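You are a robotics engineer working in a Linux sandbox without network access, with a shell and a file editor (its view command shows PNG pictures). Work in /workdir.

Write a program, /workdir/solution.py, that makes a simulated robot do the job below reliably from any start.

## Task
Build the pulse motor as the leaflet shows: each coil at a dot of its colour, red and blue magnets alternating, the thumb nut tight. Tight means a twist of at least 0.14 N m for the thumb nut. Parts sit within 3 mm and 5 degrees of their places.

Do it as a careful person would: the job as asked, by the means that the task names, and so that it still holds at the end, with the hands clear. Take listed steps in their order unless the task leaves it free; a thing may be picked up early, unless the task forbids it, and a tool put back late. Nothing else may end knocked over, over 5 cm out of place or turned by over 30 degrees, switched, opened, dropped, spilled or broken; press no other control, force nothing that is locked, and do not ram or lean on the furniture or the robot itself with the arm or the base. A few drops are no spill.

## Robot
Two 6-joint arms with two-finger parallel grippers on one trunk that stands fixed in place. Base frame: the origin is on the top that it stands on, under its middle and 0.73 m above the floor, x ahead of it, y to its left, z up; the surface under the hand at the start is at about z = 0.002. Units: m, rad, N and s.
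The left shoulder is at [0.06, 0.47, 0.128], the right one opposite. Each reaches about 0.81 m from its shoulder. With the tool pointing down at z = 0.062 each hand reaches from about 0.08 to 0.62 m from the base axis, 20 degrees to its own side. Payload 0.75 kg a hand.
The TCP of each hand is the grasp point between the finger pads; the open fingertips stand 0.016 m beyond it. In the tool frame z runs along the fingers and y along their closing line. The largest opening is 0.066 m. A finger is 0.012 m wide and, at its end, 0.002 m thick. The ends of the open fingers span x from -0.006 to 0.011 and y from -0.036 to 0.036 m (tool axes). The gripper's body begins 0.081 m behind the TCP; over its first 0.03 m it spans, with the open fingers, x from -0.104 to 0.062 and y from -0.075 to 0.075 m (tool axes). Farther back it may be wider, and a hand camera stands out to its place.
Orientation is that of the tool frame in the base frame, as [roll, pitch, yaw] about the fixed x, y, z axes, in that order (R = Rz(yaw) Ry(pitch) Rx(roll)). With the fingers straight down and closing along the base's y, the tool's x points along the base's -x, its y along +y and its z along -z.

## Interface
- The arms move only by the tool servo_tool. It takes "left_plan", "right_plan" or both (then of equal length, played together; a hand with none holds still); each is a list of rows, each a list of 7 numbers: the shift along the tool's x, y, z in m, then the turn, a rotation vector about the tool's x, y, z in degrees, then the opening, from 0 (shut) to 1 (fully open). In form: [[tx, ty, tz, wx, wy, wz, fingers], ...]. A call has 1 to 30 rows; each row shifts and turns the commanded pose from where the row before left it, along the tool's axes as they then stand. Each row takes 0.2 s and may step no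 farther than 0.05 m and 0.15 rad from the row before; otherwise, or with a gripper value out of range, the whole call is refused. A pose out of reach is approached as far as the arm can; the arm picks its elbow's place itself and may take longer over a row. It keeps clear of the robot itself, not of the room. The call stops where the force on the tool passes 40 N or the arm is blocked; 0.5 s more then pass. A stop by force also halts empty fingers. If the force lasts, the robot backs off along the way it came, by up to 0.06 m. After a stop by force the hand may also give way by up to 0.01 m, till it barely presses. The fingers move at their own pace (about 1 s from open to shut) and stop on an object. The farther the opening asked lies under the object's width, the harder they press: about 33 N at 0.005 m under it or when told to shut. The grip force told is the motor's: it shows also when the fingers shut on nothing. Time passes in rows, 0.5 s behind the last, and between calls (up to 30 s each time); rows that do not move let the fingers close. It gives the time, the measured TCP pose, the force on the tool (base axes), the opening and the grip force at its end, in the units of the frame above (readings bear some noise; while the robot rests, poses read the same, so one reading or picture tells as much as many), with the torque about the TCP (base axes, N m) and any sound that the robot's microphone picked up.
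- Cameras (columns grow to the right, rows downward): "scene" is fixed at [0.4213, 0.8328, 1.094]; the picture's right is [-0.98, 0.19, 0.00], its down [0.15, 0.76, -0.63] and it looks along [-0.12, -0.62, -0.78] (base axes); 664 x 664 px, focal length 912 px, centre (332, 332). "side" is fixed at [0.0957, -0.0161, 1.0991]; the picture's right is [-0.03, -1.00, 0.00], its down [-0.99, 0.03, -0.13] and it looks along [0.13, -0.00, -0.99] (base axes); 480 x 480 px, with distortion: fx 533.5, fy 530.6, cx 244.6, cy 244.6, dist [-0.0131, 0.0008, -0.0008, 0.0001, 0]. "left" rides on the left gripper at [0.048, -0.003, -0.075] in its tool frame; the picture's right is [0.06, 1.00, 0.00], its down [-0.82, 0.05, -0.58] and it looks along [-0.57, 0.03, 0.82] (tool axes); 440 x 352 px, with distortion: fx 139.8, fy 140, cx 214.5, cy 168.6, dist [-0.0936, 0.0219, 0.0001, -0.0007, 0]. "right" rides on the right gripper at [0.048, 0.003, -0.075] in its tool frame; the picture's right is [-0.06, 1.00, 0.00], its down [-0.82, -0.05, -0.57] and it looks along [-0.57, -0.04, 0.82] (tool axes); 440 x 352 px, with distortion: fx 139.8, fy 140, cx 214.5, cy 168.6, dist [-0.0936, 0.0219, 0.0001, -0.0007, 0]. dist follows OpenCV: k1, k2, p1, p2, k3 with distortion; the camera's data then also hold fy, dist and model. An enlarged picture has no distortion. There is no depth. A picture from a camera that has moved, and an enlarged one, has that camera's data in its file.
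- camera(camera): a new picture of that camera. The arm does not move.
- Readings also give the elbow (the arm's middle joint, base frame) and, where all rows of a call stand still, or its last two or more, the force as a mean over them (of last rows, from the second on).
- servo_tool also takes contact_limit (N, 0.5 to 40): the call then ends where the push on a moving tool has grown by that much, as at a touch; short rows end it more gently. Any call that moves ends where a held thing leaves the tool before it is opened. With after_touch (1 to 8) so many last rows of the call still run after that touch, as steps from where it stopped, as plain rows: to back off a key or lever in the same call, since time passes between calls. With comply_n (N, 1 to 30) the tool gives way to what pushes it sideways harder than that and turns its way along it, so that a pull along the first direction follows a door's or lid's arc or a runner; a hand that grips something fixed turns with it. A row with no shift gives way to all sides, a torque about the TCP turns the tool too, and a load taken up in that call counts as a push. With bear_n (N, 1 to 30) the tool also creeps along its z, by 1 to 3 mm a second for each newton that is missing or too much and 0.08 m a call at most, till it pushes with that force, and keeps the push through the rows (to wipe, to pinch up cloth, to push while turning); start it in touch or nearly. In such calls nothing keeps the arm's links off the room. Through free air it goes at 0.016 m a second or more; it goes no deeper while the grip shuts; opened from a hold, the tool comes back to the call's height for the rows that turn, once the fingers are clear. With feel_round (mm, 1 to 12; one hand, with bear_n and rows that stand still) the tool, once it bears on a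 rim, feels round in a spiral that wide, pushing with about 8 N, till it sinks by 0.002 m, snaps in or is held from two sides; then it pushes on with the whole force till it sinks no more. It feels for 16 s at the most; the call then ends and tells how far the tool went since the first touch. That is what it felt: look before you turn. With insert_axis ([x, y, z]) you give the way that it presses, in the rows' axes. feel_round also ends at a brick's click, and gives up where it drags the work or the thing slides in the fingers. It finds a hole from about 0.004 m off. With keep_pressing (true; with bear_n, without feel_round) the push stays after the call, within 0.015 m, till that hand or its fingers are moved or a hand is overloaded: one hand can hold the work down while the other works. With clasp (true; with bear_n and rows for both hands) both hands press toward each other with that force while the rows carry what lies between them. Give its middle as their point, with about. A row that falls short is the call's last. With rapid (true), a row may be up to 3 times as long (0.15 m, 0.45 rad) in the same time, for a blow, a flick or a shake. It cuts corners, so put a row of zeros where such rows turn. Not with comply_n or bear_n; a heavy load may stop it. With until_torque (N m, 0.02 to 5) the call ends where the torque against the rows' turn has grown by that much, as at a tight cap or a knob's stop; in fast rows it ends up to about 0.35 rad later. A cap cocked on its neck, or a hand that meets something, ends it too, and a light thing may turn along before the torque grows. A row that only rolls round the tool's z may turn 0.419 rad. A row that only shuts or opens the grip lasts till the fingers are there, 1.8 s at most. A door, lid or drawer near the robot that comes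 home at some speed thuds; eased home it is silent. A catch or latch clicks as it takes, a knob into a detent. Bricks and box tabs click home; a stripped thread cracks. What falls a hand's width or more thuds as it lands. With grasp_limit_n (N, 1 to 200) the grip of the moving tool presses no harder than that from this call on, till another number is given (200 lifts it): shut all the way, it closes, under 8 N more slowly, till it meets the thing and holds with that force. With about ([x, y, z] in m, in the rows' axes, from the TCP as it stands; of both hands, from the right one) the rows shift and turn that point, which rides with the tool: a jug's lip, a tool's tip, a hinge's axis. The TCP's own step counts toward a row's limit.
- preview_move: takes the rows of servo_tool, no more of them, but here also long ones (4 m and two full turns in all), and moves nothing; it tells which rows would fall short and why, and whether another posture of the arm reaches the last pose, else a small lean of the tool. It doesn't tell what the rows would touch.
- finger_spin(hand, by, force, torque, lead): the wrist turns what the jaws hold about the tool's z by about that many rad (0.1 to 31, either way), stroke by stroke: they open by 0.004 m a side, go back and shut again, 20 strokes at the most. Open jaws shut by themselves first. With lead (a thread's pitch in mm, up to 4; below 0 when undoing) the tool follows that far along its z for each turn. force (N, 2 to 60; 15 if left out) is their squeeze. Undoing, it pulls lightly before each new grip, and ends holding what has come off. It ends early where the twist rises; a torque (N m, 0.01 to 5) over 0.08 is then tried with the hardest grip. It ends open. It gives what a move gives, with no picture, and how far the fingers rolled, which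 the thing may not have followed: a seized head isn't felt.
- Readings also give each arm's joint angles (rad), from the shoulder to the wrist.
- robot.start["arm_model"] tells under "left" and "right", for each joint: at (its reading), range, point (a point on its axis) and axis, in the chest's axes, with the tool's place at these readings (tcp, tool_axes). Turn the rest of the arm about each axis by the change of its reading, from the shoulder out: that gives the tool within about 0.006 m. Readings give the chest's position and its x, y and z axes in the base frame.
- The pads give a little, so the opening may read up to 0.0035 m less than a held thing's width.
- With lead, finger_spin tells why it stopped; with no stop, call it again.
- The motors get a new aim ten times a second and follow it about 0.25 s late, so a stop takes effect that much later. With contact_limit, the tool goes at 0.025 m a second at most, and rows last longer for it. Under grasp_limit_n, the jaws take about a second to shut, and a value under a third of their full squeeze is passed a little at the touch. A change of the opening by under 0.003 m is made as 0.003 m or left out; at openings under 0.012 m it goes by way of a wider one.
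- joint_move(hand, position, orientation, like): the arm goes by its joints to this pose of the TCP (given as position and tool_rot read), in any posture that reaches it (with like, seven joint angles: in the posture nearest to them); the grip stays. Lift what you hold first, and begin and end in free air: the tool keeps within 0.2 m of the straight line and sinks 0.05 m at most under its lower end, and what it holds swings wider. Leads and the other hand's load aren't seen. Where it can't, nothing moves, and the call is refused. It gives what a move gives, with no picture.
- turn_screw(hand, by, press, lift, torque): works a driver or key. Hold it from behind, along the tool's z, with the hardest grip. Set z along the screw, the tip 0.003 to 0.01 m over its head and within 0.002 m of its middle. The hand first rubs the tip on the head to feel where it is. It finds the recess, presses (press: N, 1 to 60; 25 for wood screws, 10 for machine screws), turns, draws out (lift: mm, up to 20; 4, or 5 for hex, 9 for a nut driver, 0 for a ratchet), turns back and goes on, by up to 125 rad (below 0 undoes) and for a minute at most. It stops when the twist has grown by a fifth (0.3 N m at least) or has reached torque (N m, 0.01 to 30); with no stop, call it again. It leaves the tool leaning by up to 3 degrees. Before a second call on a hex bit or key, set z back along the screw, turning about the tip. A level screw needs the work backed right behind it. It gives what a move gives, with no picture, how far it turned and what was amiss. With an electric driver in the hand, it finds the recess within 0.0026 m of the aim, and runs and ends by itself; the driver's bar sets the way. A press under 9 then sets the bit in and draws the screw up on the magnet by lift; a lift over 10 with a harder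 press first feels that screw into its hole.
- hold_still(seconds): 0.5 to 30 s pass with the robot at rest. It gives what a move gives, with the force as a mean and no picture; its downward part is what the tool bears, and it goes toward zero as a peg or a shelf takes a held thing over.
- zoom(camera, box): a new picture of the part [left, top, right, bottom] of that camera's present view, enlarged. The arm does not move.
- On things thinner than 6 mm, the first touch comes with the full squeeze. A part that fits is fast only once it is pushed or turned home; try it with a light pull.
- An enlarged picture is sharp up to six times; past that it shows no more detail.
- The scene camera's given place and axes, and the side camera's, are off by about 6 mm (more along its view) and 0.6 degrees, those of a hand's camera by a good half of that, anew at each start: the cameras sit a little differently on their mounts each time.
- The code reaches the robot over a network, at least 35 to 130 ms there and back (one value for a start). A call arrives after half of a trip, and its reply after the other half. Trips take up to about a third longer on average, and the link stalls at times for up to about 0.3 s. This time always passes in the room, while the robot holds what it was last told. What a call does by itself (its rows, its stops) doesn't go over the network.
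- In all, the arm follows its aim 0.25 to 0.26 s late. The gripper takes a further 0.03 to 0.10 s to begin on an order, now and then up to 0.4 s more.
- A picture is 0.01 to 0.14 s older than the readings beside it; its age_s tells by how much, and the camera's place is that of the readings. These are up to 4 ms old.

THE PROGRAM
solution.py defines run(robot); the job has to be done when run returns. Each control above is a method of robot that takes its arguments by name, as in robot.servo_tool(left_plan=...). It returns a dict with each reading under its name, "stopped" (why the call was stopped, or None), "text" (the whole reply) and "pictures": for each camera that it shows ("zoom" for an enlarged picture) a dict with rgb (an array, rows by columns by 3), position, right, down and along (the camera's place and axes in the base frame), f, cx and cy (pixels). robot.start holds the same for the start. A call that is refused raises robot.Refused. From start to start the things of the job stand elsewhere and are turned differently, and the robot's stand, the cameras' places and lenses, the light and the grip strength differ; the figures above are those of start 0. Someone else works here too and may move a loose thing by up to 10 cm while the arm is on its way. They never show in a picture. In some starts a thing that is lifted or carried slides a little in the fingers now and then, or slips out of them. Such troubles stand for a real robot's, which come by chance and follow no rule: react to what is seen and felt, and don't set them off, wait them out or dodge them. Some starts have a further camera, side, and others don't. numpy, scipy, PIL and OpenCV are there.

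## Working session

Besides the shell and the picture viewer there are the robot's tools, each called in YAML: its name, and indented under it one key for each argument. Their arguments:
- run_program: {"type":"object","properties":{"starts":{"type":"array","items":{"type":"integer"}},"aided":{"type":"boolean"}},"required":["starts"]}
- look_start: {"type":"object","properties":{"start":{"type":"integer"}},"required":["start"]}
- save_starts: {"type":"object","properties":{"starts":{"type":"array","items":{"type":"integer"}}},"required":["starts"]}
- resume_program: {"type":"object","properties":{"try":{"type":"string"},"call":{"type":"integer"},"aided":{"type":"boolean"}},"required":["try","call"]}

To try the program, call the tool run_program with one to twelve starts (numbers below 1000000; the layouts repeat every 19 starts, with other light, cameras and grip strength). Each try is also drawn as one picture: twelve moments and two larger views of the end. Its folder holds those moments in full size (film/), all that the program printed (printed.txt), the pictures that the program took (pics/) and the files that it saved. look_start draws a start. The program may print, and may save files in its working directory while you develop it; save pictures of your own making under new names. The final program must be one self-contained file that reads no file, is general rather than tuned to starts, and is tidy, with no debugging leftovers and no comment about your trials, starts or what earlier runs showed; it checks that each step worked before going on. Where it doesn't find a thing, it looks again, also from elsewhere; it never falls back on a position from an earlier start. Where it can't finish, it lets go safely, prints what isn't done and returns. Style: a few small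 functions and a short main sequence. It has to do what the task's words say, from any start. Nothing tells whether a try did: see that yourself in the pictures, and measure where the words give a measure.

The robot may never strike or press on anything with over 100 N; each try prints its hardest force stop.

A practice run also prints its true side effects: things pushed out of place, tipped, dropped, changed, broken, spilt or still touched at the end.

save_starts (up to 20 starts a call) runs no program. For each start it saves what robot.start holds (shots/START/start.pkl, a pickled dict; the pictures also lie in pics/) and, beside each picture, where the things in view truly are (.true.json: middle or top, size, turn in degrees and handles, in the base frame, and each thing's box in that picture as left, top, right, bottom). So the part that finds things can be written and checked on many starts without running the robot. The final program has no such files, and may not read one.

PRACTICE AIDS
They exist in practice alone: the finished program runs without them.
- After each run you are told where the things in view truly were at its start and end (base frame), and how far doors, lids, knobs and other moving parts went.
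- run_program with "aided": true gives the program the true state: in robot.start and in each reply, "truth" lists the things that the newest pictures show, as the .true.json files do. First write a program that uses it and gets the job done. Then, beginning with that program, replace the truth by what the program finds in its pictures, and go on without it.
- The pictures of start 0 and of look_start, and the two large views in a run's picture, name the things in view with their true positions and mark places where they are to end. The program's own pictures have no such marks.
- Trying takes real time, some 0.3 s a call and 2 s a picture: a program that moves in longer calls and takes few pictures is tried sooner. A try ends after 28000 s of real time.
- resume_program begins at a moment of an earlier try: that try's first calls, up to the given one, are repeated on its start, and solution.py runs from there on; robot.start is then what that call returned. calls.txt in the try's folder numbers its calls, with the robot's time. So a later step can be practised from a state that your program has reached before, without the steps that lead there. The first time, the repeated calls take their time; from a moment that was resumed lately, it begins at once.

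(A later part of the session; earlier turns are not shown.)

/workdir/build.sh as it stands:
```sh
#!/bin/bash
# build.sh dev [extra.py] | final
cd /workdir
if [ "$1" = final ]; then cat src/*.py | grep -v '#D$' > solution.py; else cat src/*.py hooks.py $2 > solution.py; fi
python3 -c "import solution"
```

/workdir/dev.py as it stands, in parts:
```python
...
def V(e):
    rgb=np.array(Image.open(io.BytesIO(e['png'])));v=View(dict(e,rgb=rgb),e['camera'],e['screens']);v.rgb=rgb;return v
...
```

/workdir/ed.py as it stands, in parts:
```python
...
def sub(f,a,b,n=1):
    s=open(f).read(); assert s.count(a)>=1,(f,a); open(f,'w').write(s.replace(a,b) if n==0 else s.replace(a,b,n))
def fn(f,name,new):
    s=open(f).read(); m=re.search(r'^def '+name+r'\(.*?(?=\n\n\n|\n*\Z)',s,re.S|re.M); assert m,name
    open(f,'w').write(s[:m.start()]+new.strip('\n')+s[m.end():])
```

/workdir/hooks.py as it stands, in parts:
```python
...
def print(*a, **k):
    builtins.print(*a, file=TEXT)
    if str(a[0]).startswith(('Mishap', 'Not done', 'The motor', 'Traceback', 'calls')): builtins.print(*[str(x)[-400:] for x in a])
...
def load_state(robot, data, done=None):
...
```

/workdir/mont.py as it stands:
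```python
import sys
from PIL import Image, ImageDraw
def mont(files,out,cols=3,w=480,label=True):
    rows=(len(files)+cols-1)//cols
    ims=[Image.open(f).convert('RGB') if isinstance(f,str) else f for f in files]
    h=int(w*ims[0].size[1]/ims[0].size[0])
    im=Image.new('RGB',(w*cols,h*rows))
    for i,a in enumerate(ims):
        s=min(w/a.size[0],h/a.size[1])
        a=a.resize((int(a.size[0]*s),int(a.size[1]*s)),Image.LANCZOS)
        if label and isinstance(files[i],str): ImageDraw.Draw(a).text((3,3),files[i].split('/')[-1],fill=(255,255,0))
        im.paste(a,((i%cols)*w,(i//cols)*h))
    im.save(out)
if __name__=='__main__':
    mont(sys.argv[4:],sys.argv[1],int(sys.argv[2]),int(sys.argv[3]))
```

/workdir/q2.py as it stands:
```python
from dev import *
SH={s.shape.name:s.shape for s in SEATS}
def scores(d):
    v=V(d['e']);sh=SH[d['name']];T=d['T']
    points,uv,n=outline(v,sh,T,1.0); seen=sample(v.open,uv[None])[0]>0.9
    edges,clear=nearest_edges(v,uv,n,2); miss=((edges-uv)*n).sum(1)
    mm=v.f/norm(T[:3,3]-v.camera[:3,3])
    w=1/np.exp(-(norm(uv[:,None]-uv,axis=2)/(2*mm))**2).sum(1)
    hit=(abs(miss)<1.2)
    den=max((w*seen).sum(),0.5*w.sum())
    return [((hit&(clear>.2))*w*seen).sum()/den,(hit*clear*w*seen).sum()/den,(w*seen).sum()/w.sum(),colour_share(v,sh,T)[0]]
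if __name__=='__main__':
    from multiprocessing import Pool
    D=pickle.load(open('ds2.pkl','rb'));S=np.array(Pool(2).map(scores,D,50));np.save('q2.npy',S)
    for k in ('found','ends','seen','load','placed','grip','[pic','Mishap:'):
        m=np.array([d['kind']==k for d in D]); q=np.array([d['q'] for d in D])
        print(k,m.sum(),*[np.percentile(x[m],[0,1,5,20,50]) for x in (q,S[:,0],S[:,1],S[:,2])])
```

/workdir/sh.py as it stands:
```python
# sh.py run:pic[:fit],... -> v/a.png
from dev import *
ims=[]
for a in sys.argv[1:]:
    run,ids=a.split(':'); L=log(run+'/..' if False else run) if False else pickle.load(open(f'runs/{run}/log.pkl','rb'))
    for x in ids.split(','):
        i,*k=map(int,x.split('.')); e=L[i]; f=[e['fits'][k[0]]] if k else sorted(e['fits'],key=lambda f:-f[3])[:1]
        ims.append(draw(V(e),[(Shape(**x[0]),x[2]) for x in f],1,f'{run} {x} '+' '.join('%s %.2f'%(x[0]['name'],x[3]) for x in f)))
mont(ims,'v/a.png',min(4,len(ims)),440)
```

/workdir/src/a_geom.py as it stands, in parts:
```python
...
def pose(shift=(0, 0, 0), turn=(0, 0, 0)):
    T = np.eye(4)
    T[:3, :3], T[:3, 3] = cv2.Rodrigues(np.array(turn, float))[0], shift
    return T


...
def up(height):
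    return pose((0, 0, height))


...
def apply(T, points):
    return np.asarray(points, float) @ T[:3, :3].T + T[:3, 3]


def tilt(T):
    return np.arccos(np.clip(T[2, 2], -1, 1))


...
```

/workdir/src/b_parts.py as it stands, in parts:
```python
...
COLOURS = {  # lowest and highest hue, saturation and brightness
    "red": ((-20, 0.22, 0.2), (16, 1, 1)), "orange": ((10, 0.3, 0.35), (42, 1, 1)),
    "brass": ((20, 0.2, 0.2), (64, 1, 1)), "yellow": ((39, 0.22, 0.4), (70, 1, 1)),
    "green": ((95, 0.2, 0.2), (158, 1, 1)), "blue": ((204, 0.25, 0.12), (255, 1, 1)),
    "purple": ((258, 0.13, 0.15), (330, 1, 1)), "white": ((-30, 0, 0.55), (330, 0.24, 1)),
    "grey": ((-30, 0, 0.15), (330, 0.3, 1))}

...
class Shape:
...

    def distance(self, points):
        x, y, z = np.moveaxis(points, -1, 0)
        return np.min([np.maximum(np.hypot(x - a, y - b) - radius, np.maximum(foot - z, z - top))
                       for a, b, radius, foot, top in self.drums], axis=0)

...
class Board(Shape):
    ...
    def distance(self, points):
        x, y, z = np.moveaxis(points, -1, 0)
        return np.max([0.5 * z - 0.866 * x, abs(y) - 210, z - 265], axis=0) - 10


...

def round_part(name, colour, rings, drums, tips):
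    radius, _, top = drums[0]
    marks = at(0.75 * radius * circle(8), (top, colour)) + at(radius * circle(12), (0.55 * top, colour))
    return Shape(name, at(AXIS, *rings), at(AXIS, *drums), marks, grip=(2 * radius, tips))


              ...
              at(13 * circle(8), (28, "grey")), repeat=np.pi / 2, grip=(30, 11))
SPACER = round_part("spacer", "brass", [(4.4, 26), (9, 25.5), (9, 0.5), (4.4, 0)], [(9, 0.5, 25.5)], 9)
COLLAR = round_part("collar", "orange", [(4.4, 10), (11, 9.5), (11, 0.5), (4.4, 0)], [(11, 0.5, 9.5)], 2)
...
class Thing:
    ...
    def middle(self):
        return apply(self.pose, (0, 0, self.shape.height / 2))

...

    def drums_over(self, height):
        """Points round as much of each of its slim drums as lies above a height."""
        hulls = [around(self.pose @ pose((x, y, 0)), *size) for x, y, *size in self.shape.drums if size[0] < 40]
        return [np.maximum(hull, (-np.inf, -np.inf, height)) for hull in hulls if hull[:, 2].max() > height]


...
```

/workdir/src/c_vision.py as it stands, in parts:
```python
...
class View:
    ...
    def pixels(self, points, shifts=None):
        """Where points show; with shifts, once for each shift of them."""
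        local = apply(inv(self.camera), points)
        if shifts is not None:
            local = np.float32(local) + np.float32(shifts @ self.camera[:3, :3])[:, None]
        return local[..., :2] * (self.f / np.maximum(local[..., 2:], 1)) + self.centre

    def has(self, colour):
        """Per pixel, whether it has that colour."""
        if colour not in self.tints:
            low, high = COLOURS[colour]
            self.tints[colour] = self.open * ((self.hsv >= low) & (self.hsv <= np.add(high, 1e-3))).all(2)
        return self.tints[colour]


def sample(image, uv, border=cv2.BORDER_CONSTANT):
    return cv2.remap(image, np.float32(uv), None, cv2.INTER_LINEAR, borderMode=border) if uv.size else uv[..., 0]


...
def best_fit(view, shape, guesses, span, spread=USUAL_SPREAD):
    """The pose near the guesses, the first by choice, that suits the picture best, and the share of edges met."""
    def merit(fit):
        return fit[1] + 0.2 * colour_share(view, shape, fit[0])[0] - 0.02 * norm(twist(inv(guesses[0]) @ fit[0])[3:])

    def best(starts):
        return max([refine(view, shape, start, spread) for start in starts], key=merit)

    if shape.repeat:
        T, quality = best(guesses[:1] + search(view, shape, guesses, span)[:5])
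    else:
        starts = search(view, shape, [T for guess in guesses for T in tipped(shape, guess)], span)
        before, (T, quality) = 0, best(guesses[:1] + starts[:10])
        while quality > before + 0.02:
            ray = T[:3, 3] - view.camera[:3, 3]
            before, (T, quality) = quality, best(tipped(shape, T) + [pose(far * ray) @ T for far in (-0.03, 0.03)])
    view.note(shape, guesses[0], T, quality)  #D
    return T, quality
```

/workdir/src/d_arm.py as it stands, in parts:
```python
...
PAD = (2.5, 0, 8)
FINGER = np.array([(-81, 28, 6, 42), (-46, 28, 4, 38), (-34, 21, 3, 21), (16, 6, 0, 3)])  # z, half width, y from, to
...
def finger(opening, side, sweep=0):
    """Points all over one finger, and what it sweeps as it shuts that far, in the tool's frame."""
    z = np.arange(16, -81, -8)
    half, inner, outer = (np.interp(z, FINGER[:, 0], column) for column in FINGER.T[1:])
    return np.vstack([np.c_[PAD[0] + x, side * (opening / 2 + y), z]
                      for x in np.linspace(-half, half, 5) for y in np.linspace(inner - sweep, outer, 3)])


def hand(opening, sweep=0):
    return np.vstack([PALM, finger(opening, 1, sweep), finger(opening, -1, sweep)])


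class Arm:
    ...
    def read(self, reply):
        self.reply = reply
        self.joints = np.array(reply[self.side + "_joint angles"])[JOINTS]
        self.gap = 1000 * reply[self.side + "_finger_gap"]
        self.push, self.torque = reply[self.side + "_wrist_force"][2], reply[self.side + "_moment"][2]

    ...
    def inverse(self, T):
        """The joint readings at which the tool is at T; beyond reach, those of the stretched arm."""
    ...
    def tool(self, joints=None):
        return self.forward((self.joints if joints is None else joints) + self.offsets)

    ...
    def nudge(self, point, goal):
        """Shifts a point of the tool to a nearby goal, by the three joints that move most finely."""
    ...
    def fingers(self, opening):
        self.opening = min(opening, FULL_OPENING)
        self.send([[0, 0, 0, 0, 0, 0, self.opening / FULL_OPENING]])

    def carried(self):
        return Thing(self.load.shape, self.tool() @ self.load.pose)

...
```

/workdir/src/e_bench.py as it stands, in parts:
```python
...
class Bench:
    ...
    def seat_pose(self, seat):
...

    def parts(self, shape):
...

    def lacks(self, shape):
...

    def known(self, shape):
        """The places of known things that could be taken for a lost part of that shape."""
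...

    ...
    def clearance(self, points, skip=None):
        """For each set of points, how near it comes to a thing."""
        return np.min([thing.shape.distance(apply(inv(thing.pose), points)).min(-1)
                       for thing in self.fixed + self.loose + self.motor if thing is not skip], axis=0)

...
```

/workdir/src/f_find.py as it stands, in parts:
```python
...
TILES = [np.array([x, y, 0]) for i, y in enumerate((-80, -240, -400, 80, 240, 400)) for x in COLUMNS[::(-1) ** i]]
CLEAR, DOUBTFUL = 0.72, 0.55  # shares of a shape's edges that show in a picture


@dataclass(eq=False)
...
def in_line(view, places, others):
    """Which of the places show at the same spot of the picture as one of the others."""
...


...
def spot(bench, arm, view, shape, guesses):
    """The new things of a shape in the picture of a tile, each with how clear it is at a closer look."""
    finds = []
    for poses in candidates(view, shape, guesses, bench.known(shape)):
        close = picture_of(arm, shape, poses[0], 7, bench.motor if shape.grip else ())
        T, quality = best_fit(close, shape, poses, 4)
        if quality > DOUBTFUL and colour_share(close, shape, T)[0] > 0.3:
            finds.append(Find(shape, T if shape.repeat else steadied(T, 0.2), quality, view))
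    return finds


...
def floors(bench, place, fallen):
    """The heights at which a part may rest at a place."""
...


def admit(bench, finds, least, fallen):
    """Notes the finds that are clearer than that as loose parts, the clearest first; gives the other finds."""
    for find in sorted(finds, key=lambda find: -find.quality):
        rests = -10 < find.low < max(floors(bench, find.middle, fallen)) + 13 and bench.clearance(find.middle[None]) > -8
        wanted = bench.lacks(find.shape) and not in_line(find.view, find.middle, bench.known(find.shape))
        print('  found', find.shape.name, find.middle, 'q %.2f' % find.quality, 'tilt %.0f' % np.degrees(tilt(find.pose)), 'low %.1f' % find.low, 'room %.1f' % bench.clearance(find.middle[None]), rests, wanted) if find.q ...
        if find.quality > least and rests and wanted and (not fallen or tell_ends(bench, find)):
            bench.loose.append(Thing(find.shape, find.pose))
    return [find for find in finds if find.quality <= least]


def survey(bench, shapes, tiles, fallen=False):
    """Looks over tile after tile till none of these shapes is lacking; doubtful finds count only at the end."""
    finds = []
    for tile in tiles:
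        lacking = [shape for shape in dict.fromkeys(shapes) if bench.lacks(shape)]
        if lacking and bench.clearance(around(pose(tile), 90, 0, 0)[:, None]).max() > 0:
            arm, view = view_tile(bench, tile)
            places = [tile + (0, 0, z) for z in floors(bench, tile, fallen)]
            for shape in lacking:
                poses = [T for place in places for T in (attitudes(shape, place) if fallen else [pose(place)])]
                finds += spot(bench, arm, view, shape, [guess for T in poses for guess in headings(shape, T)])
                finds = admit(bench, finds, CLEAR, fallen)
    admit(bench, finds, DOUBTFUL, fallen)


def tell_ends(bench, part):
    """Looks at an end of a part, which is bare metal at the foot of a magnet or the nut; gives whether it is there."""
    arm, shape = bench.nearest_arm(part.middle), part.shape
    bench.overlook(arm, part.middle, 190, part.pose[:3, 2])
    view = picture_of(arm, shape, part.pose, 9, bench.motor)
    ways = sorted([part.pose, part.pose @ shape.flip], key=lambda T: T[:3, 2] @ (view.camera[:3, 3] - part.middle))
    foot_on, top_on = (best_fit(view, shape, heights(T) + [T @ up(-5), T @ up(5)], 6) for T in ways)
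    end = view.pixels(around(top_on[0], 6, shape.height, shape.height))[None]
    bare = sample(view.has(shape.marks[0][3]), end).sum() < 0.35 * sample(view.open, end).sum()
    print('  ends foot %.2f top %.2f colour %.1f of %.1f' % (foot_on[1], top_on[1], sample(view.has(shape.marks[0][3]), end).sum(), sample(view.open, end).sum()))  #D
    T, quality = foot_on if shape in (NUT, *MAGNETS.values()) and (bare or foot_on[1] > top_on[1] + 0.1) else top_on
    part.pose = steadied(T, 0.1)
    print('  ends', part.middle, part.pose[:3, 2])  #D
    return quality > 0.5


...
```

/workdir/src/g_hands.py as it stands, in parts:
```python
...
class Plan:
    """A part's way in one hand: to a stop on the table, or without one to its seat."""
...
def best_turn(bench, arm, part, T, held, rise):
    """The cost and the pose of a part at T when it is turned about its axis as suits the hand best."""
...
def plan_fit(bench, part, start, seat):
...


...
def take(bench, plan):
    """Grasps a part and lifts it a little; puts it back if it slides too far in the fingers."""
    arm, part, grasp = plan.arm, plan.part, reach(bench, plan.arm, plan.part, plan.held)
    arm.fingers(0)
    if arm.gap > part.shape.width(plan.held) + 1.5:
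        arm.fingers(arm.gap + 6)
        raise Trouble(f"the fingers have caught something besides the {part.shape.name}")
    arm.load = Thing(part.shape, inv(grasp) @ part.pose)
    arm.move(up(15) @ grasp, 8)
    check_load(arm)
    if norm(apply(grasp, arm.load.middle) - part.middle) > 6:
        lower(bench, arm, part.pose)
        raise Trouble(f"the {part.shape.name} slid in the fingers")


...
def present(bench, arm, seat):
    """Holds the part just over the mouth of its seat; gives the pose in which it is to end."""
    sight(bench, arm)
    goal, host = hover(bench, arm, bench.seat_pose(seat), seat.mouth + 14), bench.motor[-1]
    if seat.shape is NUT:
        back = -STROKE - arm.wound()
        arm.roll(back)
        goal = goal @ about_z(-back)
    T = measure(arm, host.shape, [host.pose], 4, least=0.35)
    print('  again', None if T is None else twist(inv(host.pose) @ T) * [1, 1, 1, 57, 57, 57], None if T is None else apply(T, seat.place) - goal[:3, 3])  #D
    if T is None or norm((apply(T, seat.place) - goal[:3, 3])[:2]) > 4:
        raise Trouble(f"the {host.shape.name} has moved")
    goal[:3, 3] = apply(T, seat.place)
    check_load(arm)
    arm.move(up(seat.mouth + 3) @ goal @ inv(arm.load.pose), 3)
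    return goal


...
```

```bash
cd /workdir && grep -H -E "misfit" runs/021_start*/log.txt | cut -c5-50 | tr '\n' ' '; echo; for s in 32 35 36 24; do echo == $s; grep -E -B12 "Mishap" runs/021_start$s/log.txt | grep -v -E "pic |STATE|at call" | cut -c1-110 | head -36; done; python3 sh.py 021_start22:57,78,155,180
```

```text
/021_start22/log.txt:misfit 0.6511826282562728 /021_start24/log.txt:misfit 0.9130676943468627 /021_start26/log.txt:misfit 0.8032324840984316 /021_start27/log.txt:misfit 0.6164151478132203 /021_start30/log.txt:misfit 1.1184964856085053 /021_start32/log.txt:misfit 0.7121623539962346 /021_start33/log.txt:misfit 0.8529982279692571 /021_start35/log.txt:misfit 0.7189942777405378 /021_start36/log.txt:misfit 0.7539903037599657 /021_start37/log.txt:misfit 0.7782368299054592 
== 32
  again [-0.65  0.02  0.21 -0.04  0.33 -0.02] [-0.01  0.55  0.04]
  load [ 0.13 -0.01 -0.07  0.01  0.24 -0.  ] 33.0
   sink [-0.23 -1.22 26.33] [-3.4, 6.4, -0.6]
   sink [-0.51  0.09 21.04] [1.1, -0.9, 0.8]
   sink [ 0.03  0.12 19.01] [-6.7, 11.4, -1.5]
   sink [ 0.85 -0.41 19.15] [0.2, 0.6, 3.4]
   sink [-0.6   0.34 13.86] [-2.5, 5.7, 0.8]
   sink [-1.82 -2.98 11.67] [1.2, -3.6, 13.5]
   sink [-1.23 -2.61 11.62] [-1.8, -1.1, 16.4]
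   sink [-0.67 -1.83 11.53] [1.6, -5.8, 18.2]
Mishap: the green coil does not go home.
--
  again [-0.81 -0.02 -0.06  0.14  0.27 -0.12] [-0.17  0.64 -0.07]
  load [ 0.09 -0.01  0.01 -0.11  1.25  0.04] 33.0
   sink [ 0.42  0.85 23.  ] [-5.2, 9.8, -2.1]
   sink [-0.75 -0.11 23.06] [-4.4, 6.1, 0.3]
   sink [ 0.46 -0.91 19.45] [-6.6, 10.8, -0.7]
   sink [ 0.45 -0.91 19.45] [-0.6, 0.9, 8.0]
   sink [ 0.04  0.63 14.14] [0.8, -3.3, 1.6]
   sink [-1.23 -2.9  14.16] [1.6, -2.7, 17.7]
   sink [-1.37 -2.66 13.51] [1.9, -6.0, 19.1]
   sink [-0.86 -2.66 14.13] [0.7, -4.2, 17.4]
Mishap: the green coil does not go home.
--
  host [-0.63 -1.1  -0.99 -0.1  -0.   -0.2 ] [327.56 -32.59   1.31]
  again [ 0.09  0.22  1.66  0.24  0.19 -0.08] [ 0.13 -0.19  1.76]
  load [ 0.05 -0.01  0.01 -0.12  1.21  0.04] 33.0
   sink [ 0.19 -0.45 22.57] [-6.7, 8.0, -2.4]
   sink [ 0.49 -0.95 21.51] [-6.4, 9.8, -1.4]
   sink [-0.04  0.31 15.61] [0.5, -2.6, 2.1]
   sink [-1.13 -2.5  15.3 ] [-2.8, 5.6, 14.8]
   sink [-0.66 -2.48 14.44] [0.0, 0.5, 18.3]
   sink [-0.9  -2.46 14.7 ] [2.2, -3.3, 20.2]
Mishap: the green coil does not go home.
== 35
  host [ 0.2  -0.94  0.44  0.27  0.32  0.03] [376.17 -27.69   1.62]
  again [-0.13  0.7  -0.04 -0.26  0.13  0.15] [ 0.83 -0.05  0.1 ]
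  load [ 0.1  -0.   -0.03  0.03  0.09 -0.01] 33.0
   sink [ 0.56 -1.28 21.65] [-0.2, 1.6, 0.2]
   sink [ 0.04  0.42 19.65] [-0.3, -1.1, 1.2]
   sink [-0.21 -0.05 16.05] [-0.9, -1.8, 0.8]
   sink [-0.04 -0.47  7.17] [-6.0, 9.2, 9.3]
   sink [-0.17 -0.25  6.85] [-2.0, 2.4, 13.3]
   sink [ 0.44 -0.59  6.95] [-7.5, 12.2, 11.5]
   sink [ 0.63 -0.48  6.92] [-7.9, 11.2, 13.6]
Mishap: the white coil does not go home.
--
  host [ 0.15  1.03 -0.25 -0.25 -0.39 -0.14] [377.2  -27.88   1.38]
  again [-0.02 -0.68 -0.61 -0.08  0.51  0.23] [-0.58 -0.27 -0.77]
  load [ 0.    0.    0.02  0.08  0.36 -0.02] 33.0
   sink [-0.49  0.59 20.47] [-1.5, 1.0, 0.8]
   sink [ 0.22 -0.57 20.06] [-5.8, 10.5, -0.9]
   sink [ 0.11 -0.37 18.28] [0.3, -1.1, 2.6]
   sink [-0.51 -0.16 14.81] [-5.1, 9.1, -1.4]
   sink [ 0.38 -0.48  7.69] [0.7, -0.4, 14.7]
   sink [ 0.11 -0.2   7.7 ] [-7.5, 10.3, 12.2]
   sink [-0.03 -0.14  7.2 ] [-9.6, 14.3, 12.8]
Mishap: the white coil does not go home.
--
  host [-0.05 -0.54  0.44 -0.04 -0.    0.14] [376.66 -27.81   1.81]
  again [ 0.14  0.29 -0.29 -0.01  0.46  0.24] [ 0.38 -0.46 -0.48]
  load [ 0.04  0.01  0.04  0.13  0.8  -0.03] 33.0
   sink [ 0.28 -0.99 22.36] [-2.6, 4.1, -0.8]
   sink [-0.76  0.69 18.94] [0.0, -1.1, 0.6]
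   sink [-0.55  0.29 17.62] [-6.3, 8.7, -0.9]
   sink [-0.8  -0.16 15.72] [-4.0, 7.3, -1.3]
   sink [-0.03  0.01  7.38] [-3.2, 4.3, 13.4]
   sink [ 0.17 -0.5   7.8 ] [-9.4, 14.0, 11.8]
   sink [ 0.17 -0.5   7.8 ] [-7.7, 11.3, 14.2]
Mishap: the white coil does not go home.
== 36
  again [-0.38  0.11 -1.08 -0.23  0.49  0.4 ] [ 0.06  0.   -0.71]
  load [ 0.02 -0.    0.06 -0.02 -0.38  0.93] 32.9
   sink [ 0.44  0.96 21.55] [-2.0, 4.3, -0.2]
   sink [ 0.17  0.1  21.37] [-2.9, 6.4, -0.6]
   sink [-0.54 -1.25 20.34] [-1.2, 1.8, 1.1]
   sink [-0.52 -0.28 16.86] [4.9, -7.7, 6.2]
   sink [ 0.24 -0.56 16.06] [-5.8, 12.4, 14.6]
   sink [ 0.42 -0.89 14.95] [1.1, -1.0, 19.2]
   sink [-0.13 -1.18 15.55] [-4.1, 8.4, 15.4]
   sink [-0.14 -1.15 14.95] [0.9, -0.6, 20.1]
Mishap: the green coil does not go home.
--
  host [-0.15  1.11 -0.9   0.24  0.19 -0.45] [346.12 -46.15   1.77]
  again [-1.54  0.01  0.03 -0.33  0.25  0.19] [-1.33  0.03  0.38]
  load [ 0.07 -0.02 -0.06 -0.62 -4.02  0.56] 32.9
   sink [ 0.29  0.79 24.94] [-5.6, 9.3, -0.7]
   sink [ 0.9  -0.37 24.09] [-2.7, 4.7, -0.5]
   sink [ 0.1  -0.65 23.51] [-2.2, 5.5, 1.8]
   sink [ 0.31 -1.04 23.62] [1.5, -2.0, 2.7]
   sink [ 0.52 -1.8  21.5 ] [-1.2, 1.7, 3.5]
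   sink [ 0.72 -1.77 22.08] [-2.6, 0.7, 3.1]
   sink [ 0.81 -1.9  21.54] [4.5, -11.1, 10.1]
Mishap: the green coil does not slide on.
== 24
  load [ 0.52 -0.38  0.12  0.05 -0.55 -0.01] 32.8
  host [ 0.81  0.24  0.34  0.05 -0.15 -0.06] [353.77   7.59   1.97]
  again [-0.08 -0.49  0.25 -0.08 -0.19 -0.11] [-0.51  0.21  0.38]
  load [-0.04  0.01 -0.03 -0.04  0.01  0.01] 32.8
   sink [ 0.08  0.37 19.35] [-4.9, 9.1, 1.3]
   sink [ 0.17  0.17 19.34] [-3.1, 5.0, 3.1]
   sink [ 0.17  0.16 19.34] [-3.9, 5.2, 6.1]
   sink [ 0.34 -0.25 19.33] [-1.1, -0.6, 10.1]
Mishap: the white coil does not slide on.
```

View /workdir/v/a.png

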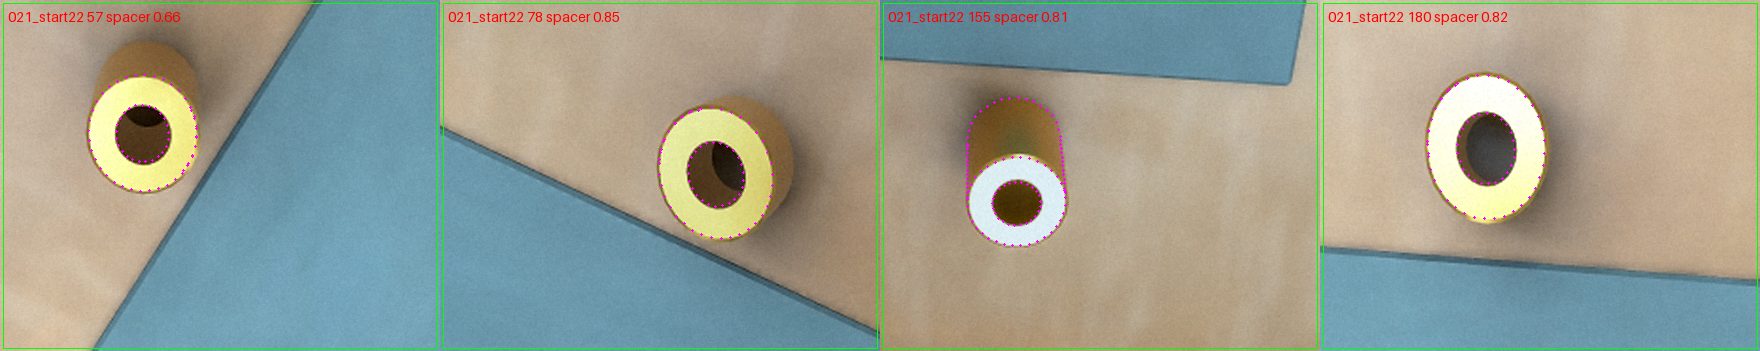

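```bash
cd /workdir && for s in 32 35 36; do echo == $s; grep -E -m1 -B24 "Mishap" runs/021_start$s/log.txt | grep -v -E "sink|STATE|at call" | cut -c1-110 | tail -12; ls runs/021_start$s/t*.pkl; done; cat > x.py <<'E'
from dev import *
exec(open('hooks.py').read().split('def save_state')[1].join(['def save_state','']).split('_run = run')[0])
class R: Refused=Exception
ims=[]
for s in (32,35,36):
  fs=sorted(glob.glob(f'runs/021_start{s}/t*.pkl'))
  for f in fs:
    b=load_state(R,open(f,'rb').read()); arm=[a for a in b.arms if a.load][0]; C=arm.carried(); goal=b.seat_pose(b.to_do[0])
    print(s,arm.side,'tilt',np.degrees(C.pose[:2,2]),'off',C.pose[:3,3]-goal[:3,3],'room',b.clearance(apply(arm.tool(),hand(arm.gap))),'joints',arm.joints,'aim-j',1000*(arm.inverse(arm.aim)+arm.offsets-arm.joints),'way',arm.way,'tool y',arm.tool()[:3,1],'z',arm.tool()[:3,2],'rad',goal[:2,3]-b.motor[0].pose[:2,3])
  p=sorted(glob.glob(f'runs/021_start{s}/pics/*_scene.png'))[1]; import json; j=json.load(open(p[:-3]+'json'))
  d=goal[:3,3]/1000-np.array(j['position']); u,v=[332+j['f']*d@j[k]/(d@j['along']) for k in('right','down')]
  ims.append(Image.open(p).crop((u-80,v-110,u+80,v+50)).resize((560,560),Image.BICUBIC))
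mont(ims,'v/a.png',3,560)
E
python3 x.py
```

```text
== 32
   [pic 67 green coil q 0.93 c 1.00]
  seen [-1.42  1.57  0.68 -0.24 -0.37 -0.  ] [340.35 211.35   1.32]
  at [0.85 0.25 0.32]
   [pic 68 green coil q 0.98 c 1.00]
  load [-0.48 -0.16 -0.83  0.58 -0.53 -0.12] 33.0
   [pic 69 base q 0.85 c 1.00]
  host [ 0.66  0.01  0.14 -0.05 -0.1   0.12] [327.51 -34.96   2.11]
   [pic 70 base q 0.77 c 1.00]
  again [-0.65  0.02  0.21 -0.04  0.33 -0.02] [-0.01  0.55  0.04]
   [pic 71 green coil q 0.94 c 1.00]
  load [ 0.13 -0.01 -0.07  0.01  0.24 -0.  ] 33.0
Mishap: the green coil does not go home.
runs/021_start32/t169.pkl
runs/021_start32/t187.pkl
runs/021_start32/t203.pkl
== 35
   [pic 99 white coil q 0.98 c 0.92]
  seen [ 0.5  -0.09  1.23 -0.06 -0.09  0.  ] [466.41 134.76   2.03]
  at [ 0.42 -0.1  -0.12]
   [pic 100 white coil q 0.95 c 0.85]
  load [ 0.67  0.07  1.5  -0.15 -0.18  0.03] 33.0
   [pic 101 base q 0.88 c 1.00]
  host [ 0.2  -0.94  0.44  0.27  0.32  0.03] [376.17 -27.69   1.62]
   [pic 102 base q 0.90 c 0.99]
  again [-0.13  0.7  -0.04 -0.26  0.13  0.15] [ 0.83 -0.05  0.1 ]
   [pic 103 white coil q 0.93 c 0.85]
  load [ 0.1  -0.   -0.03  0.03  0.09 -0.01] 33.0
Mishap: the white coil does not go home.
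runs/021_start35/t265.pkl
runs/021_start35/t282.pkl
runs/021_start35/t299.pkl
== 36
   [pic 91 green coil q 0.95 c 0.95]
  seen [-2.16  1.26  0.09  0.05 -0.14 -0.  ] [324.99 218.3    1.94]
  at [ 0.    0.06 -0.22]
   [pic 92 green coil q 0.94 c 0.76]
  load [-0.58 -0.01  1.1  -0.07  0.24  0.92] 32.9
   [pic 93 base q 0.86 c 1.00]
  host [-0.1  -0.66  1.01 -0.3   0.05 -0.01] [346.27 -47.25   2.67]
   [pic 94 base q 0.86 c 1.00]
  again [-0.38  0.11 -1.08 -0.23  0.49  0.4 ] [ 0.06  0.   -0.71]
   [pic 95 green coil q 0.96 c 0.88]
  load [ 0.02 -0.    0.06 -0.02 -0.38  0.93] 32.9
Mishap: the green coil does not go home.
runs/021_start36/t242.pkl
runs/021_start36/t258.pkl
32 left tilt [-0.47  0.93] off [-0.68 -1.28 11.57] room 1.3514202660693195 joints [ 1.02  0.89  0.75  0.04  1.32 -0.13] aim-j [ -8.06  13.07   9.89 -32.68  -4.88  -8.26] way [-1.  1.  1. -1. -1.  1.] tool y [0.91 0.42 0.01] z [ 0.1  -0.19 -0.98] rad [ 42.97 -21.13]
32 left tilt [-0.14  1.21] off [-1.02 -2.02 14.06] room 0.9941053756173845 joints [ 1.01  0.86  0.81  0.05  1.27 -0.11] aim-j [ -6.03  13.31  18.27 -34.81 -12.7  -16.64] way [-1.  1.  1. -1. -1. -1.] tool y [0.9  0.44 0.  ] z [ 0.1  -0.21 -0.97] rad [ 43.55 -19.96]
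32 left tilt [-0.01  1.09] off [-0.77 -2.65 16.46] room 1.2647576436754013 joints [ 1.01  0.84  0.85  0.05  1.24 -0.11] aim-j [  3.88  11.29  24.31 -33.39 -19.47  -6.88] way [ 1.  1.  1. -1. -1.  1.] tool y [ 0.9   0.44 -0.  ] z [ 0.11 -0.23 -0.97] rad [ 43.51 -20.11]
35 left tilt [-0.33  0.12] off [ 1.46 -0.52  7.03] room 1.3629967758416797 joints [ 1.04  0.86  0.82  0.12  1.35 -1.  ] aim-j [ -5.48   8.95   5.54   7.62 -23.99   1.54] way [-1.  1. -1.  1. -1. -1.] tool y [ 0.92 -0.39  0.  ] z [-0.07 -0.18 -0.98] rad [-42.56 -22.36]
35 left tilt [-0.1  -0.06] off [-0.61 -0.41  6.43] room 1.2424848835089213 joints [ 1.04  0.86  0.83  0.13  1.35 -1.01] aim-j [ -5.37   1.52  12.54   5.86 -32.29   2.55] way [-1.  1. -1.  1. -1. -1.] tool y [ 0.92 -0.4   0.  ] z [-0.08 -0.19 -0.98] rad [-42.54 -22.15]
35 left tilt [-0.39  0.42] off [ 0.55 -0.96  7.32] room 0.8660271250072684 joints [ 1.04  0.84  0.86  0.14  1.31 -1.02] aim-j [ -5.31  11.9   -5.95   4.73 -15.41   5.31] way [-1.  1. -1.  1. -1. -1.] tool y [ 0.92 -0.39  0.01] z [-0.08 -0.21 -0.98] rad [-42.47 -22.25]
36 left tilt [-1.3   0.73] off [-0.08 -1.15 14.24] room 0.6824209265327279 joints [1.1  0.91 0.72 0.09 1.34 2.85] aim-j [ 0.09 26.97  2.18  1.48 -8.74 12.35] way [ 1.  1.  1. -1. -1. -1.] tool y [-0.98 -0.19 -0.02] z [ 0.06 -0.21 -0.98] rad [-23.82 -41.68]
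36 left tilt [-0.15  0.42] off [-0.53 -1.87 21.92] room 3.4827646473219858 joints [1.09 0.83 0.85 0.12 1.23 2.86] aim-j [-3.82  5.14 -0.71 -2.86 13.65  6.39] way [-1.  1.  1. -1. -1. -1.] tool y [-0.98 -0.21 -0.  ] z [ 0.06 -0.27 -0.96] rad [-24.09 -41.55]
```

View /workdir/v/a.png

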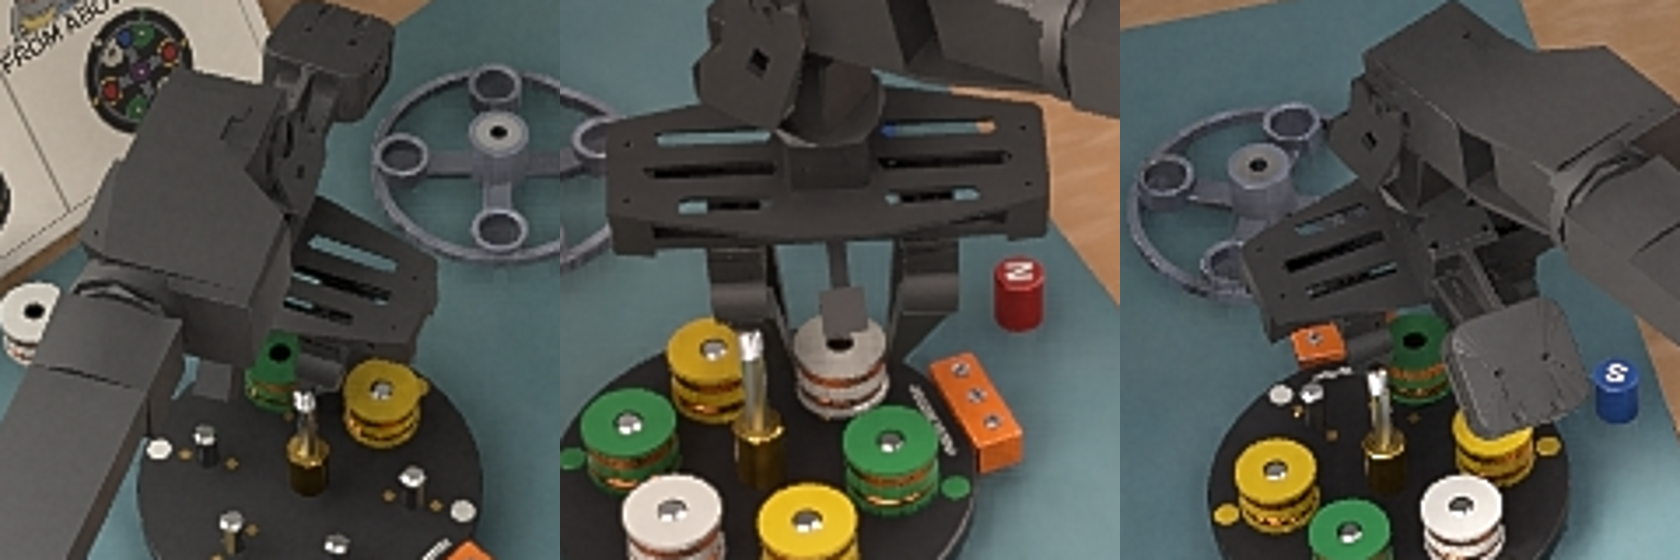

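```bash
cd /workdir && cat > x.py <<'E'
import glob,numpy as np,pickle
np.set_printoptions(precision=2,suppress=True,linewidth=200)
R=[]
for f in sorted(glob.glob('runs/021_*/log.txt')):
    k=0
    for l in open(f):
        if l.startswith('STROKE'):
            p,b0,b1,b2,s0,s1,s2,way,sh=map(np.array,eval(l[7:]));k+=1
            R.append([*p,k,b1[2]-b0[2],b2[2]-b1[2],np.hypot(*(b1-b0)[:2]),np.hypot(*(b2-b1)[:2]),s0[7],s1[7],s2[7],(s1-s0)[2],(s2-s1)[2],np.hypot(*s1[3:5]),np.hypot(*(s2-s1)[:2])])
R=np.array(R);print('press n | yaw press, yaw roll, shift press, shift roll, Fz0 Fz1 Fz2 dz1 dz2 tilt toolshift')
for p in (0,3,6):
    m=R[:,0]==p; print(p,m.sum(),R[m,5:].mean(0),'\n   yaw',np.sort(R[m,5]+R[m,6]),'\n  Fz1',np.sort(R[m,10]), 'stopped',(R[m,2]==0).sum())
print(R[R[:,2]==0][:,[0,1,3,4,6]].T)
D=pickle.load(open('ds2.pkl','rb'));S=np.load('q2.npy')
print(sorted((round(S[i,0],2).item(),d['name'][-4:],int(d['T'][2,3])) for i,d in enumerate(D) if d['kind']=='ends' and d['run']!='020_start22' and S[i,0]<.8))
E
python3 x.py; grep -h "ends foot" runs/021_start22/log.txt | awk '{printf "%s/%s ",$3,$5}'; grep -h twist runs/021_*/log.txt | tr -d '\n'
```

```text
press n | yaw press, yaw roll, shift press, shift roll, Fz0 Fz1 Fz2 dz1 dz2 tilt toolshift
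0 24 [ 0.   -1.08  0.    1.38  0.71  0.71  0.34  0.   -1.01  0.39  1.65] 
   yaw [-6. -5. -3. -3. -2. -2. -2. -1. -1. -1. -1. -1.  0.  0.  0.  0.  0.  0.  0.  0.  0.  0.  0.  2.] 
  Fz1 [-0.9 -0.8 -0.7 -0.5 -0.5 -0.4 -0.3 -0.1  0.   0.   0.1  0.1  0.3  0.4  0.6  0.7  0.8  0.8  0.9  1.   2.3  2.5  4.9  5.8] stopped 5
3 18 [ 0.   -0.11  0.    0.38  1.14  4.13  3.76  0.18 -1.55  0.52  0.97] 
   yaw [-2. -1.  0.  0.  0.  0.  0.  0.  0.  0.  0.  0.  0.  0.  0.  0.  0.  1.] 
  Fz1 [0.9 1.7 1.7 2.  2.  2.1 3.2 3.5 3.5 3.5 3.8 4.7 5.2 5.5 5.6 8.  8.1 9.3] stopped 3
6 23 [ 0.   -0.09  0.    0.33  1.28  5.25  4.84 -0.01 -1.42  0.51  1.12] 
   yaw [-2. -1.  0.  0.  0.  0.  0.  0.  0.  0.  0.  0.  0.  0.  0.  0.  0.  0.  0.  0.  0.  0.  1.] 
  Fz1 [ 1.4  2.2  2.4  2.5  2.6  2.9  2.9  3.   3.3  3.6  3.8  4.1  4.6  4.9  5.4  5.4  6.6  6.7  7.5  7.7 10.4 13.  13.8] stopped 1
[[ 0.    3.    0.    0.    0.    0.    3.    3.    6.  ]
 [ 0.1   0.1   0.1   0.1   0.1   0.1   0.1   0.1   0.1 ]
 [ 3.52  3.81  3.75  3.64  3.51  3.51  3.67  3.75  3.88]
 [ 7.    9.    7.    7.    7.    7.    7.    7.    7.  ]
 [-3.    0.   -2.    0.   -1.   -1.    0.    0.    0.  ]]
[(0.19, 'acer', 10), (0.29, 'acer', 7), (0.34, 'acer', 11), (0.34, 'acer', 12), (0.35, 'acer', 6), (0.35, 'acer', 33), (0.36, 'acer', 26), (0.37, 'acer', 4), (0.37, 'acer', 21), (0.39, 'llar', 15), (0.41, 'acer', 3), (0.41, 'acer', 8), (0.45, 'acer', 18), (0.47, 'acer', 2), (0.47, 'llar', 37), (0.5, 'acer', 18), (0.51, ' nut', 56), (0.51, 'acer', 23), (0.51, 'acer', 23), (0.54, 'acer', 25), (0.55, 'acer', 16), (0.55, 'acer', 29), (0.56, 'llar', 29), (0.58, ' nut', 56), (0.58, 'llar', 28), (0.59, 'gnet', 1), (0.6, 'gnet', 23), (0.61, 'llar', 28), (0.66, 'gnet', 12), (0.67, 'llar', 29), (0.67, 'llar', 29), (0.71, ' nut', -1), (0.75, 'acer',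 6), (0.75, 'gnet', 12), (0.76, 'gnet', 13), (0.76, 'gnet', 14), (0.78, ' nut', 45), (0.78, 'gnet', 12), (0.8, 'gnet', 13), (0.8, 'gnet', 14), (0.8, 'gnet', 49)]
0.60/0.61 0.10/0.11 0.35/0.32 0.00/0.00 0.42/0.58 0.60/0.78 0.69/0.52 0.00/0.00 0.50/0.53 0.69/0.65   twist 0.18  twist 0.21  twist 0.20  twist 0.26  twist 0.24  twist 0.22  twist 0.20  twist 0.28  twist 0.27  twist 0.17  twist 0.23  twist 0.24  twist 0.09  twist 0.11  twist 0.14  twist 0.20  twist 0.09  twist 0.20  twist 0.16  twist 0.09  twist 0.22  twist 0.22  twist 0.10  twist 0.24  twist 0.16  twist 0.15  twist 0.18  twist 0.21  twist 0.20  twist 0.23
```

```bash
cd /workdir
cat > x.py <<'E'
from q2 import *
D=pickle.load(open('ds2.pkl','rb'));S=np.load('q2.npy')
import collections
G=collections.defaultdict(list)
for i,d in enumerate(D):
    if S[i,0]>.8 and d['kind']=='found' and tilt(d['T'])<.3:
        v=V(d['e']);sh=SH[d['name']];uv=v.pixels(apply(d['T'],[m[:3] for m in sh.marks[:8]]))
        G[d['name']].append([S[i,3],*np.median(sample(v.hsv,uv[None])[0],0)])
for k,v in G.items():
    v=np.array(sorted(v));print(k,len(v),'share',v[:6,0],'H',np.percentile(v[:,1],[0,5,95,100]),'S',np.percentile(v[:,2],[0,5,95,100]),'V',np.percentile(v[:,3],[0,5,100]))
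print(np.array(sorted(G['spacer']))[:8])
E
python3 x.py
```

```text
blue magnet 58 share [0.71 0.71 0.74 0.76 0.76 0.79] H [217.42 218.43 221.15 222.62] S [0.48 0.57 0.67 0.7 ] V [0.44 0.48 0.89]
red magnet 56 share [0.42 0.79 0.86 0.88 0.9  0.9 ] H [-4.85  1.77  4.97 27.3 ] S [0.1  0.47 0.76 0.81] V [0.49 0.52 1.  ]
yellow coil 72 share [0.73 0.8  0.8  0.81 0.82 0.83] H [43.28 44.36 58.55 59.99] S [0.33 0.52 0.81 0.82] V [0.66 0.72 1.  ]
white coil 58 share [0.59 0.59 0.63 0.65 0.67 0.69] H [ 21.52  28.65 203.03 216.42] S [0.   0.   0.13 0.18] V [0.69 0.72 1.  ]
spacer 28 share [0.36 0.43 0.43 0.62 0.67 0.67] H [30.69 33.46 54.09 59.98] S [0.05 0.11 0.69 0.7 ] V [0.52 0.58 1.  ]
thumb nut 26 share [0.75 0.76 0.77 0.78 0.89 0.89] H [259.7  272.9  307.98 318.52] S [0.28 0.29 0.41 0.42] V [0.39 0.39 0.75]
green coil 71 share [0.58 0.59 0.64 0.66 0.67 0.7 ] H [ 65.28 124.14 140.77 148.88] S [0.26 0.39 0.53 0.56] V [0.37 0.48 0.99]
collar 32 share [0.64 0.71 0.88 0.93 0.93 0.99] H [20.46 21.62 27.96 30.97] S [0.3  0.48 0.82 0.82] V [0.65 0.68 1.  ]
[[ 0.36 59.98  0.23  1.  ]
 [ 0.43 30.69  0.05  0.86]
 [ 0.43 31.46  0.05  0.88]
 [ 0.62 40.09  0.69  0.62]
 [ 0.67 37.46  0.7   0.52]
 [ 0.67 39.06  0.67  0.7 ]
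 [ 0.8  37.65  0.69  0.88]
 [ 0.82 39.43  0.68  0.91]]
```

```bash
cd /workdir && cat > x.py <<'E'
from ed import *
B,C,D,E,F,G='src/b_parts.py','src/c_vision.py','src/d_arm.py','src/e_bench.py','src/f_find.py','src/g_hands.py'
sub(B,'''"grey": ((-30, 0, 0.15), (330, 0.3, 1))}''','''"grey": ((-30, 0, 0.15), (330, 0.3, 1)), "glare": ((-30, 0, 0.8), (330, 0.25, 1))}''')
sub(B,'def round_part(name, colour, rings, drums, tips):','def round_part(name, colour, rings, drums, tips, face=None):')
sub(B,'(top, colour))','(top, face or colour))')
sub(B,'[(9, 0.5, 25.5)], 9)','[(9, 0.5, 25.5)], 9,\n                    "brass or glare")')
sub(C,'''        """Per pixel, whether it has that colour."""
        if colour not in self.tints:
            low, high = COLOURS[colour]
            self.tints[colour] = self.open * ((self.hsv >= low) & (self.hsv <= np.add(high, 1e-3))).all(2)
''','''        """Per pixel, whether it has that colour."""
        if colour not in self.tints:
            self.tints[colour] = self.open * np.any([((self.hsv >= low) & (self.hsv <= np.add(high, 1e-3))).all(2)
                                                     for low, high in map(COLOURS.get, colour.split(" or "))], axis=0)
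''')
sub(C,'''    view.note(shape''','''        sunk = min(0, Thing(shape, T).low + 2) / (view.camera - T)[2, 3]
        T = pose(max(sunk, -0.06) * (T - view.camera)[:3, 3]) @ T  # a chamfer makes a part look farther away
    view.note(shape''')
sub(B,'''    def drums_over(''','''    def distance(self, points):
        return self.shape.distance(apply(inv(self.pose), points))

    def drums_over(''')
sub(E,'''        return np.min([thing.shape.distance(apply(inv(thing.pose), points)).min(-1)
''','''        return np.min([thing.distance(points).min(-1)
''')
sub(D,'''    z = np.arange(16, -81, -8)
    half, inner, outer = (np.interp(z, FINGER[:, 0], column) for column in FINGER.T[1:])
    return np.vstack([np.c_[PAD[0] + x, side * (opening / 2 + y), z]
                      for x in np.linspace(-half, half, 5) for y in np.linspace(inner - sweep, outer, 3)])
''','''    def spaced(low, high):
        return np.linspace(low, high, 2 + int((high - low) / 6))

    layers = np.transpose([np.interp(np.arange(16, -81, -7), FINGER[:, 0], column) for column in FINGER.T])
    return np.array([(PAD[0] + x, side * (opening / 2 + y), z) for z, half, inner, outer in layers
                     for x in spaced(-half, half) for y in spaced(inner - sweep, outer)])
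''')
fn(F,'floors','XXX'); sub(F,'XXX\n\n\n','')
fn(F,'admit','''
def admit(bench, finds, least, fallen):
    """Notes the finds that are clearer than that as loose parts, the clearest first; gives the other finds."""
    for find in sorted(finds, key=lambda find: -find.quality):
        at_motor = fallen and min(thing.distance(find.middle) for thing in bench.motor) < 25
        rests = -10 < find.low < (100 if at_motor else 14) and bench.clearance(find.middle[None]) > -8
        wanted = bench.lacks(find.shape) and not in_line(find.view, find.middle, bench.known(find.shape))
        print('  found', find.shape.name, find.middle, 'q %.2f' % find.quality, 'tilt %.0f' % np.degrees(tilt(find.pose)), 'low %.1f' % find.low, 'room %.1f' % bench.clearance(find.middle[None]), rests, wanted) if find.quality > least else None  #D
        if find.quality > least and rests and wanted:
            if not fallen or tell_ends(bench, find) > (0.5 if at_motor else CLEAR):
                bench.loose.append(Thing(find.shape, find.pose))
    return [find for find in finds if find.quality <= least]
''')
sub(F,'''            places = [tile + (0, 0, z) for z in floors(bench, tile, fallen)]
''','''            at_motor = fallen and norm(tile[:2] - bench.motor[0].pose[:2, 3]) < 110
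            places = [tile + (0, 0, z) for z in ((1, 18, 44, 70, 88) if at_motor else [1])]
''')
sub(F,'return quality > 0.5','return quality')
sub(F,'gives whether it is there."""','gives how clear it is."""')
sub(F,'''        if quality > DOUBTFUL and colour''','''        if quality > (0.82 if T[1, 3] > OTHER_KIT else DOUBTFUL) and colour''')
sub(F,'''that show in a picture
''','''that show in a picture
OTHER_KIT = 370               # beyond this y lie another kit's parts
''')
sub(G,'''    goal[:3, 3] = apply(T, seat.place)
''','''    goal[:3, 3] = apply(up(-seat.mouth) @ T @ up(seat.mouth), seat.place)
''')
sub(G,'''    arm.fingers(0)
    return friction''','''    arm.fingers(0)
    arm.nudge(PAD, apply(up(-4) @ arm.tool(), PAD))  # else the thread would lift the base
    return friction''')
E
python3 x.py; cat > x.py <<'E'
from dev import *
exec(open('hooks.py').read().split('def save_state')[1].join(['def save_state','']).split('_run = run')[0])
class R: Refused=Exception
for s in (32,35,36,30,37):
  o=[]
  for k in range(14):
    b=load_state(R,open(f'runs/021_start{s}/s{k}.pkl','rb').read()); seat=b.to_do[0]; t=time.time()
    p=min([plan_fit(b,x,x.pose,seat) for x in b.parts(seat.shape)],default=Plan())
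    if not p.arm: o.append('none');continue
    c,g=best_turn(b,p.arm,p.part,b.seat_pose(seat),p.held,30)
    o.append('%.1f/%.0f/%.0fs'%(p.cost,b.clearance(apply(g@inv(p.held),hand(seat.shape.grip[0]+10)),p.part),time.time()-t))
  print(s,*o)
print(len(hand(40)))
E
python3 x.py
```

```text
32 1.7/10/0s 1.8/7/1s 3.3/4/1s 1.3/7/1s 1.1/7/0s 1.1/7/0s 3.0/3/1s 0.8/11/0s 1.5/4/1s 1.4/4/0s 1.4/4/2s 1.5/4/1s 2.1/2/1s none
35 1.1/10/0s 2.4/7/1s 2.9/3/1s 2.0/7/1s 1.1/7/0s 1.0/7/0s 3.7/1/1s 0.8/11/0s 1.4/4/1s 1.4/4/0s 2.1/4/1s 1.4/4/1s 3.6/2/0s none
36 1.8/10/0s 1.1/7/1s 1.2/7/1s 1.1/7/1s 1.3/7/0s 3.0/3/1s 3.6/5/1s 0.8/11/0s 1.4/4/1s 1.5/4/1s 1.5/4/1s 1.5/4/0s 2.6/2/1s none
30 3.2/9/1s 1.1/7/1s 1.1/7/1s 1.7/7/1s 4.1/7/1s 3.4/7/1s 2.9/3/1s 1.1/11/0s 1.4/4/1s 1.8/4/1s 1.4/4/1s 1.4/4/0s 4.2/2/0s none
37 1.0/10/0s 1.1/7/1s 1.4/7/1s 2.0/5/1s 1.7/7/1s 1.1/7/0s 2.8/2/1s 0.9/11/0s 1.4/4/1s 1.5/4/1s 1.5/4/1s 1.5/4/0s 2.6/2/1s 1.3/7/0s
1412
```

```bash
cd /workdir && grep -h "thumb nut cost" runs/021_start3[0256]/log.txt | cut -c1-100; ./build.sh dev && cp -r src keep/src022
```

```text
thumb nut cost 2.0 left lean 0 [  0.   0.   1. 210. -30.   1.] call 416
thumb nut cost 1.3 right lean 0 None call 435
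thumb nut cost 2.0 left lean 0 [  0.   0.   1. 210.  30.   1.] call 456
thumb nut cost 1.4 right lean 0 None call 474
thumb nut cost 2.0 left lean 0 [  0.   0.   1. 210.  30.   1.] call 454
thumb nut cost 1.3 right lean 0 None call 471
thumb nut cost 2.0 left lean 0 [  0.   0.   1. 180.   0.   1.] call 429
thumb nut cost 1.3 right lean 0 None call 448
```

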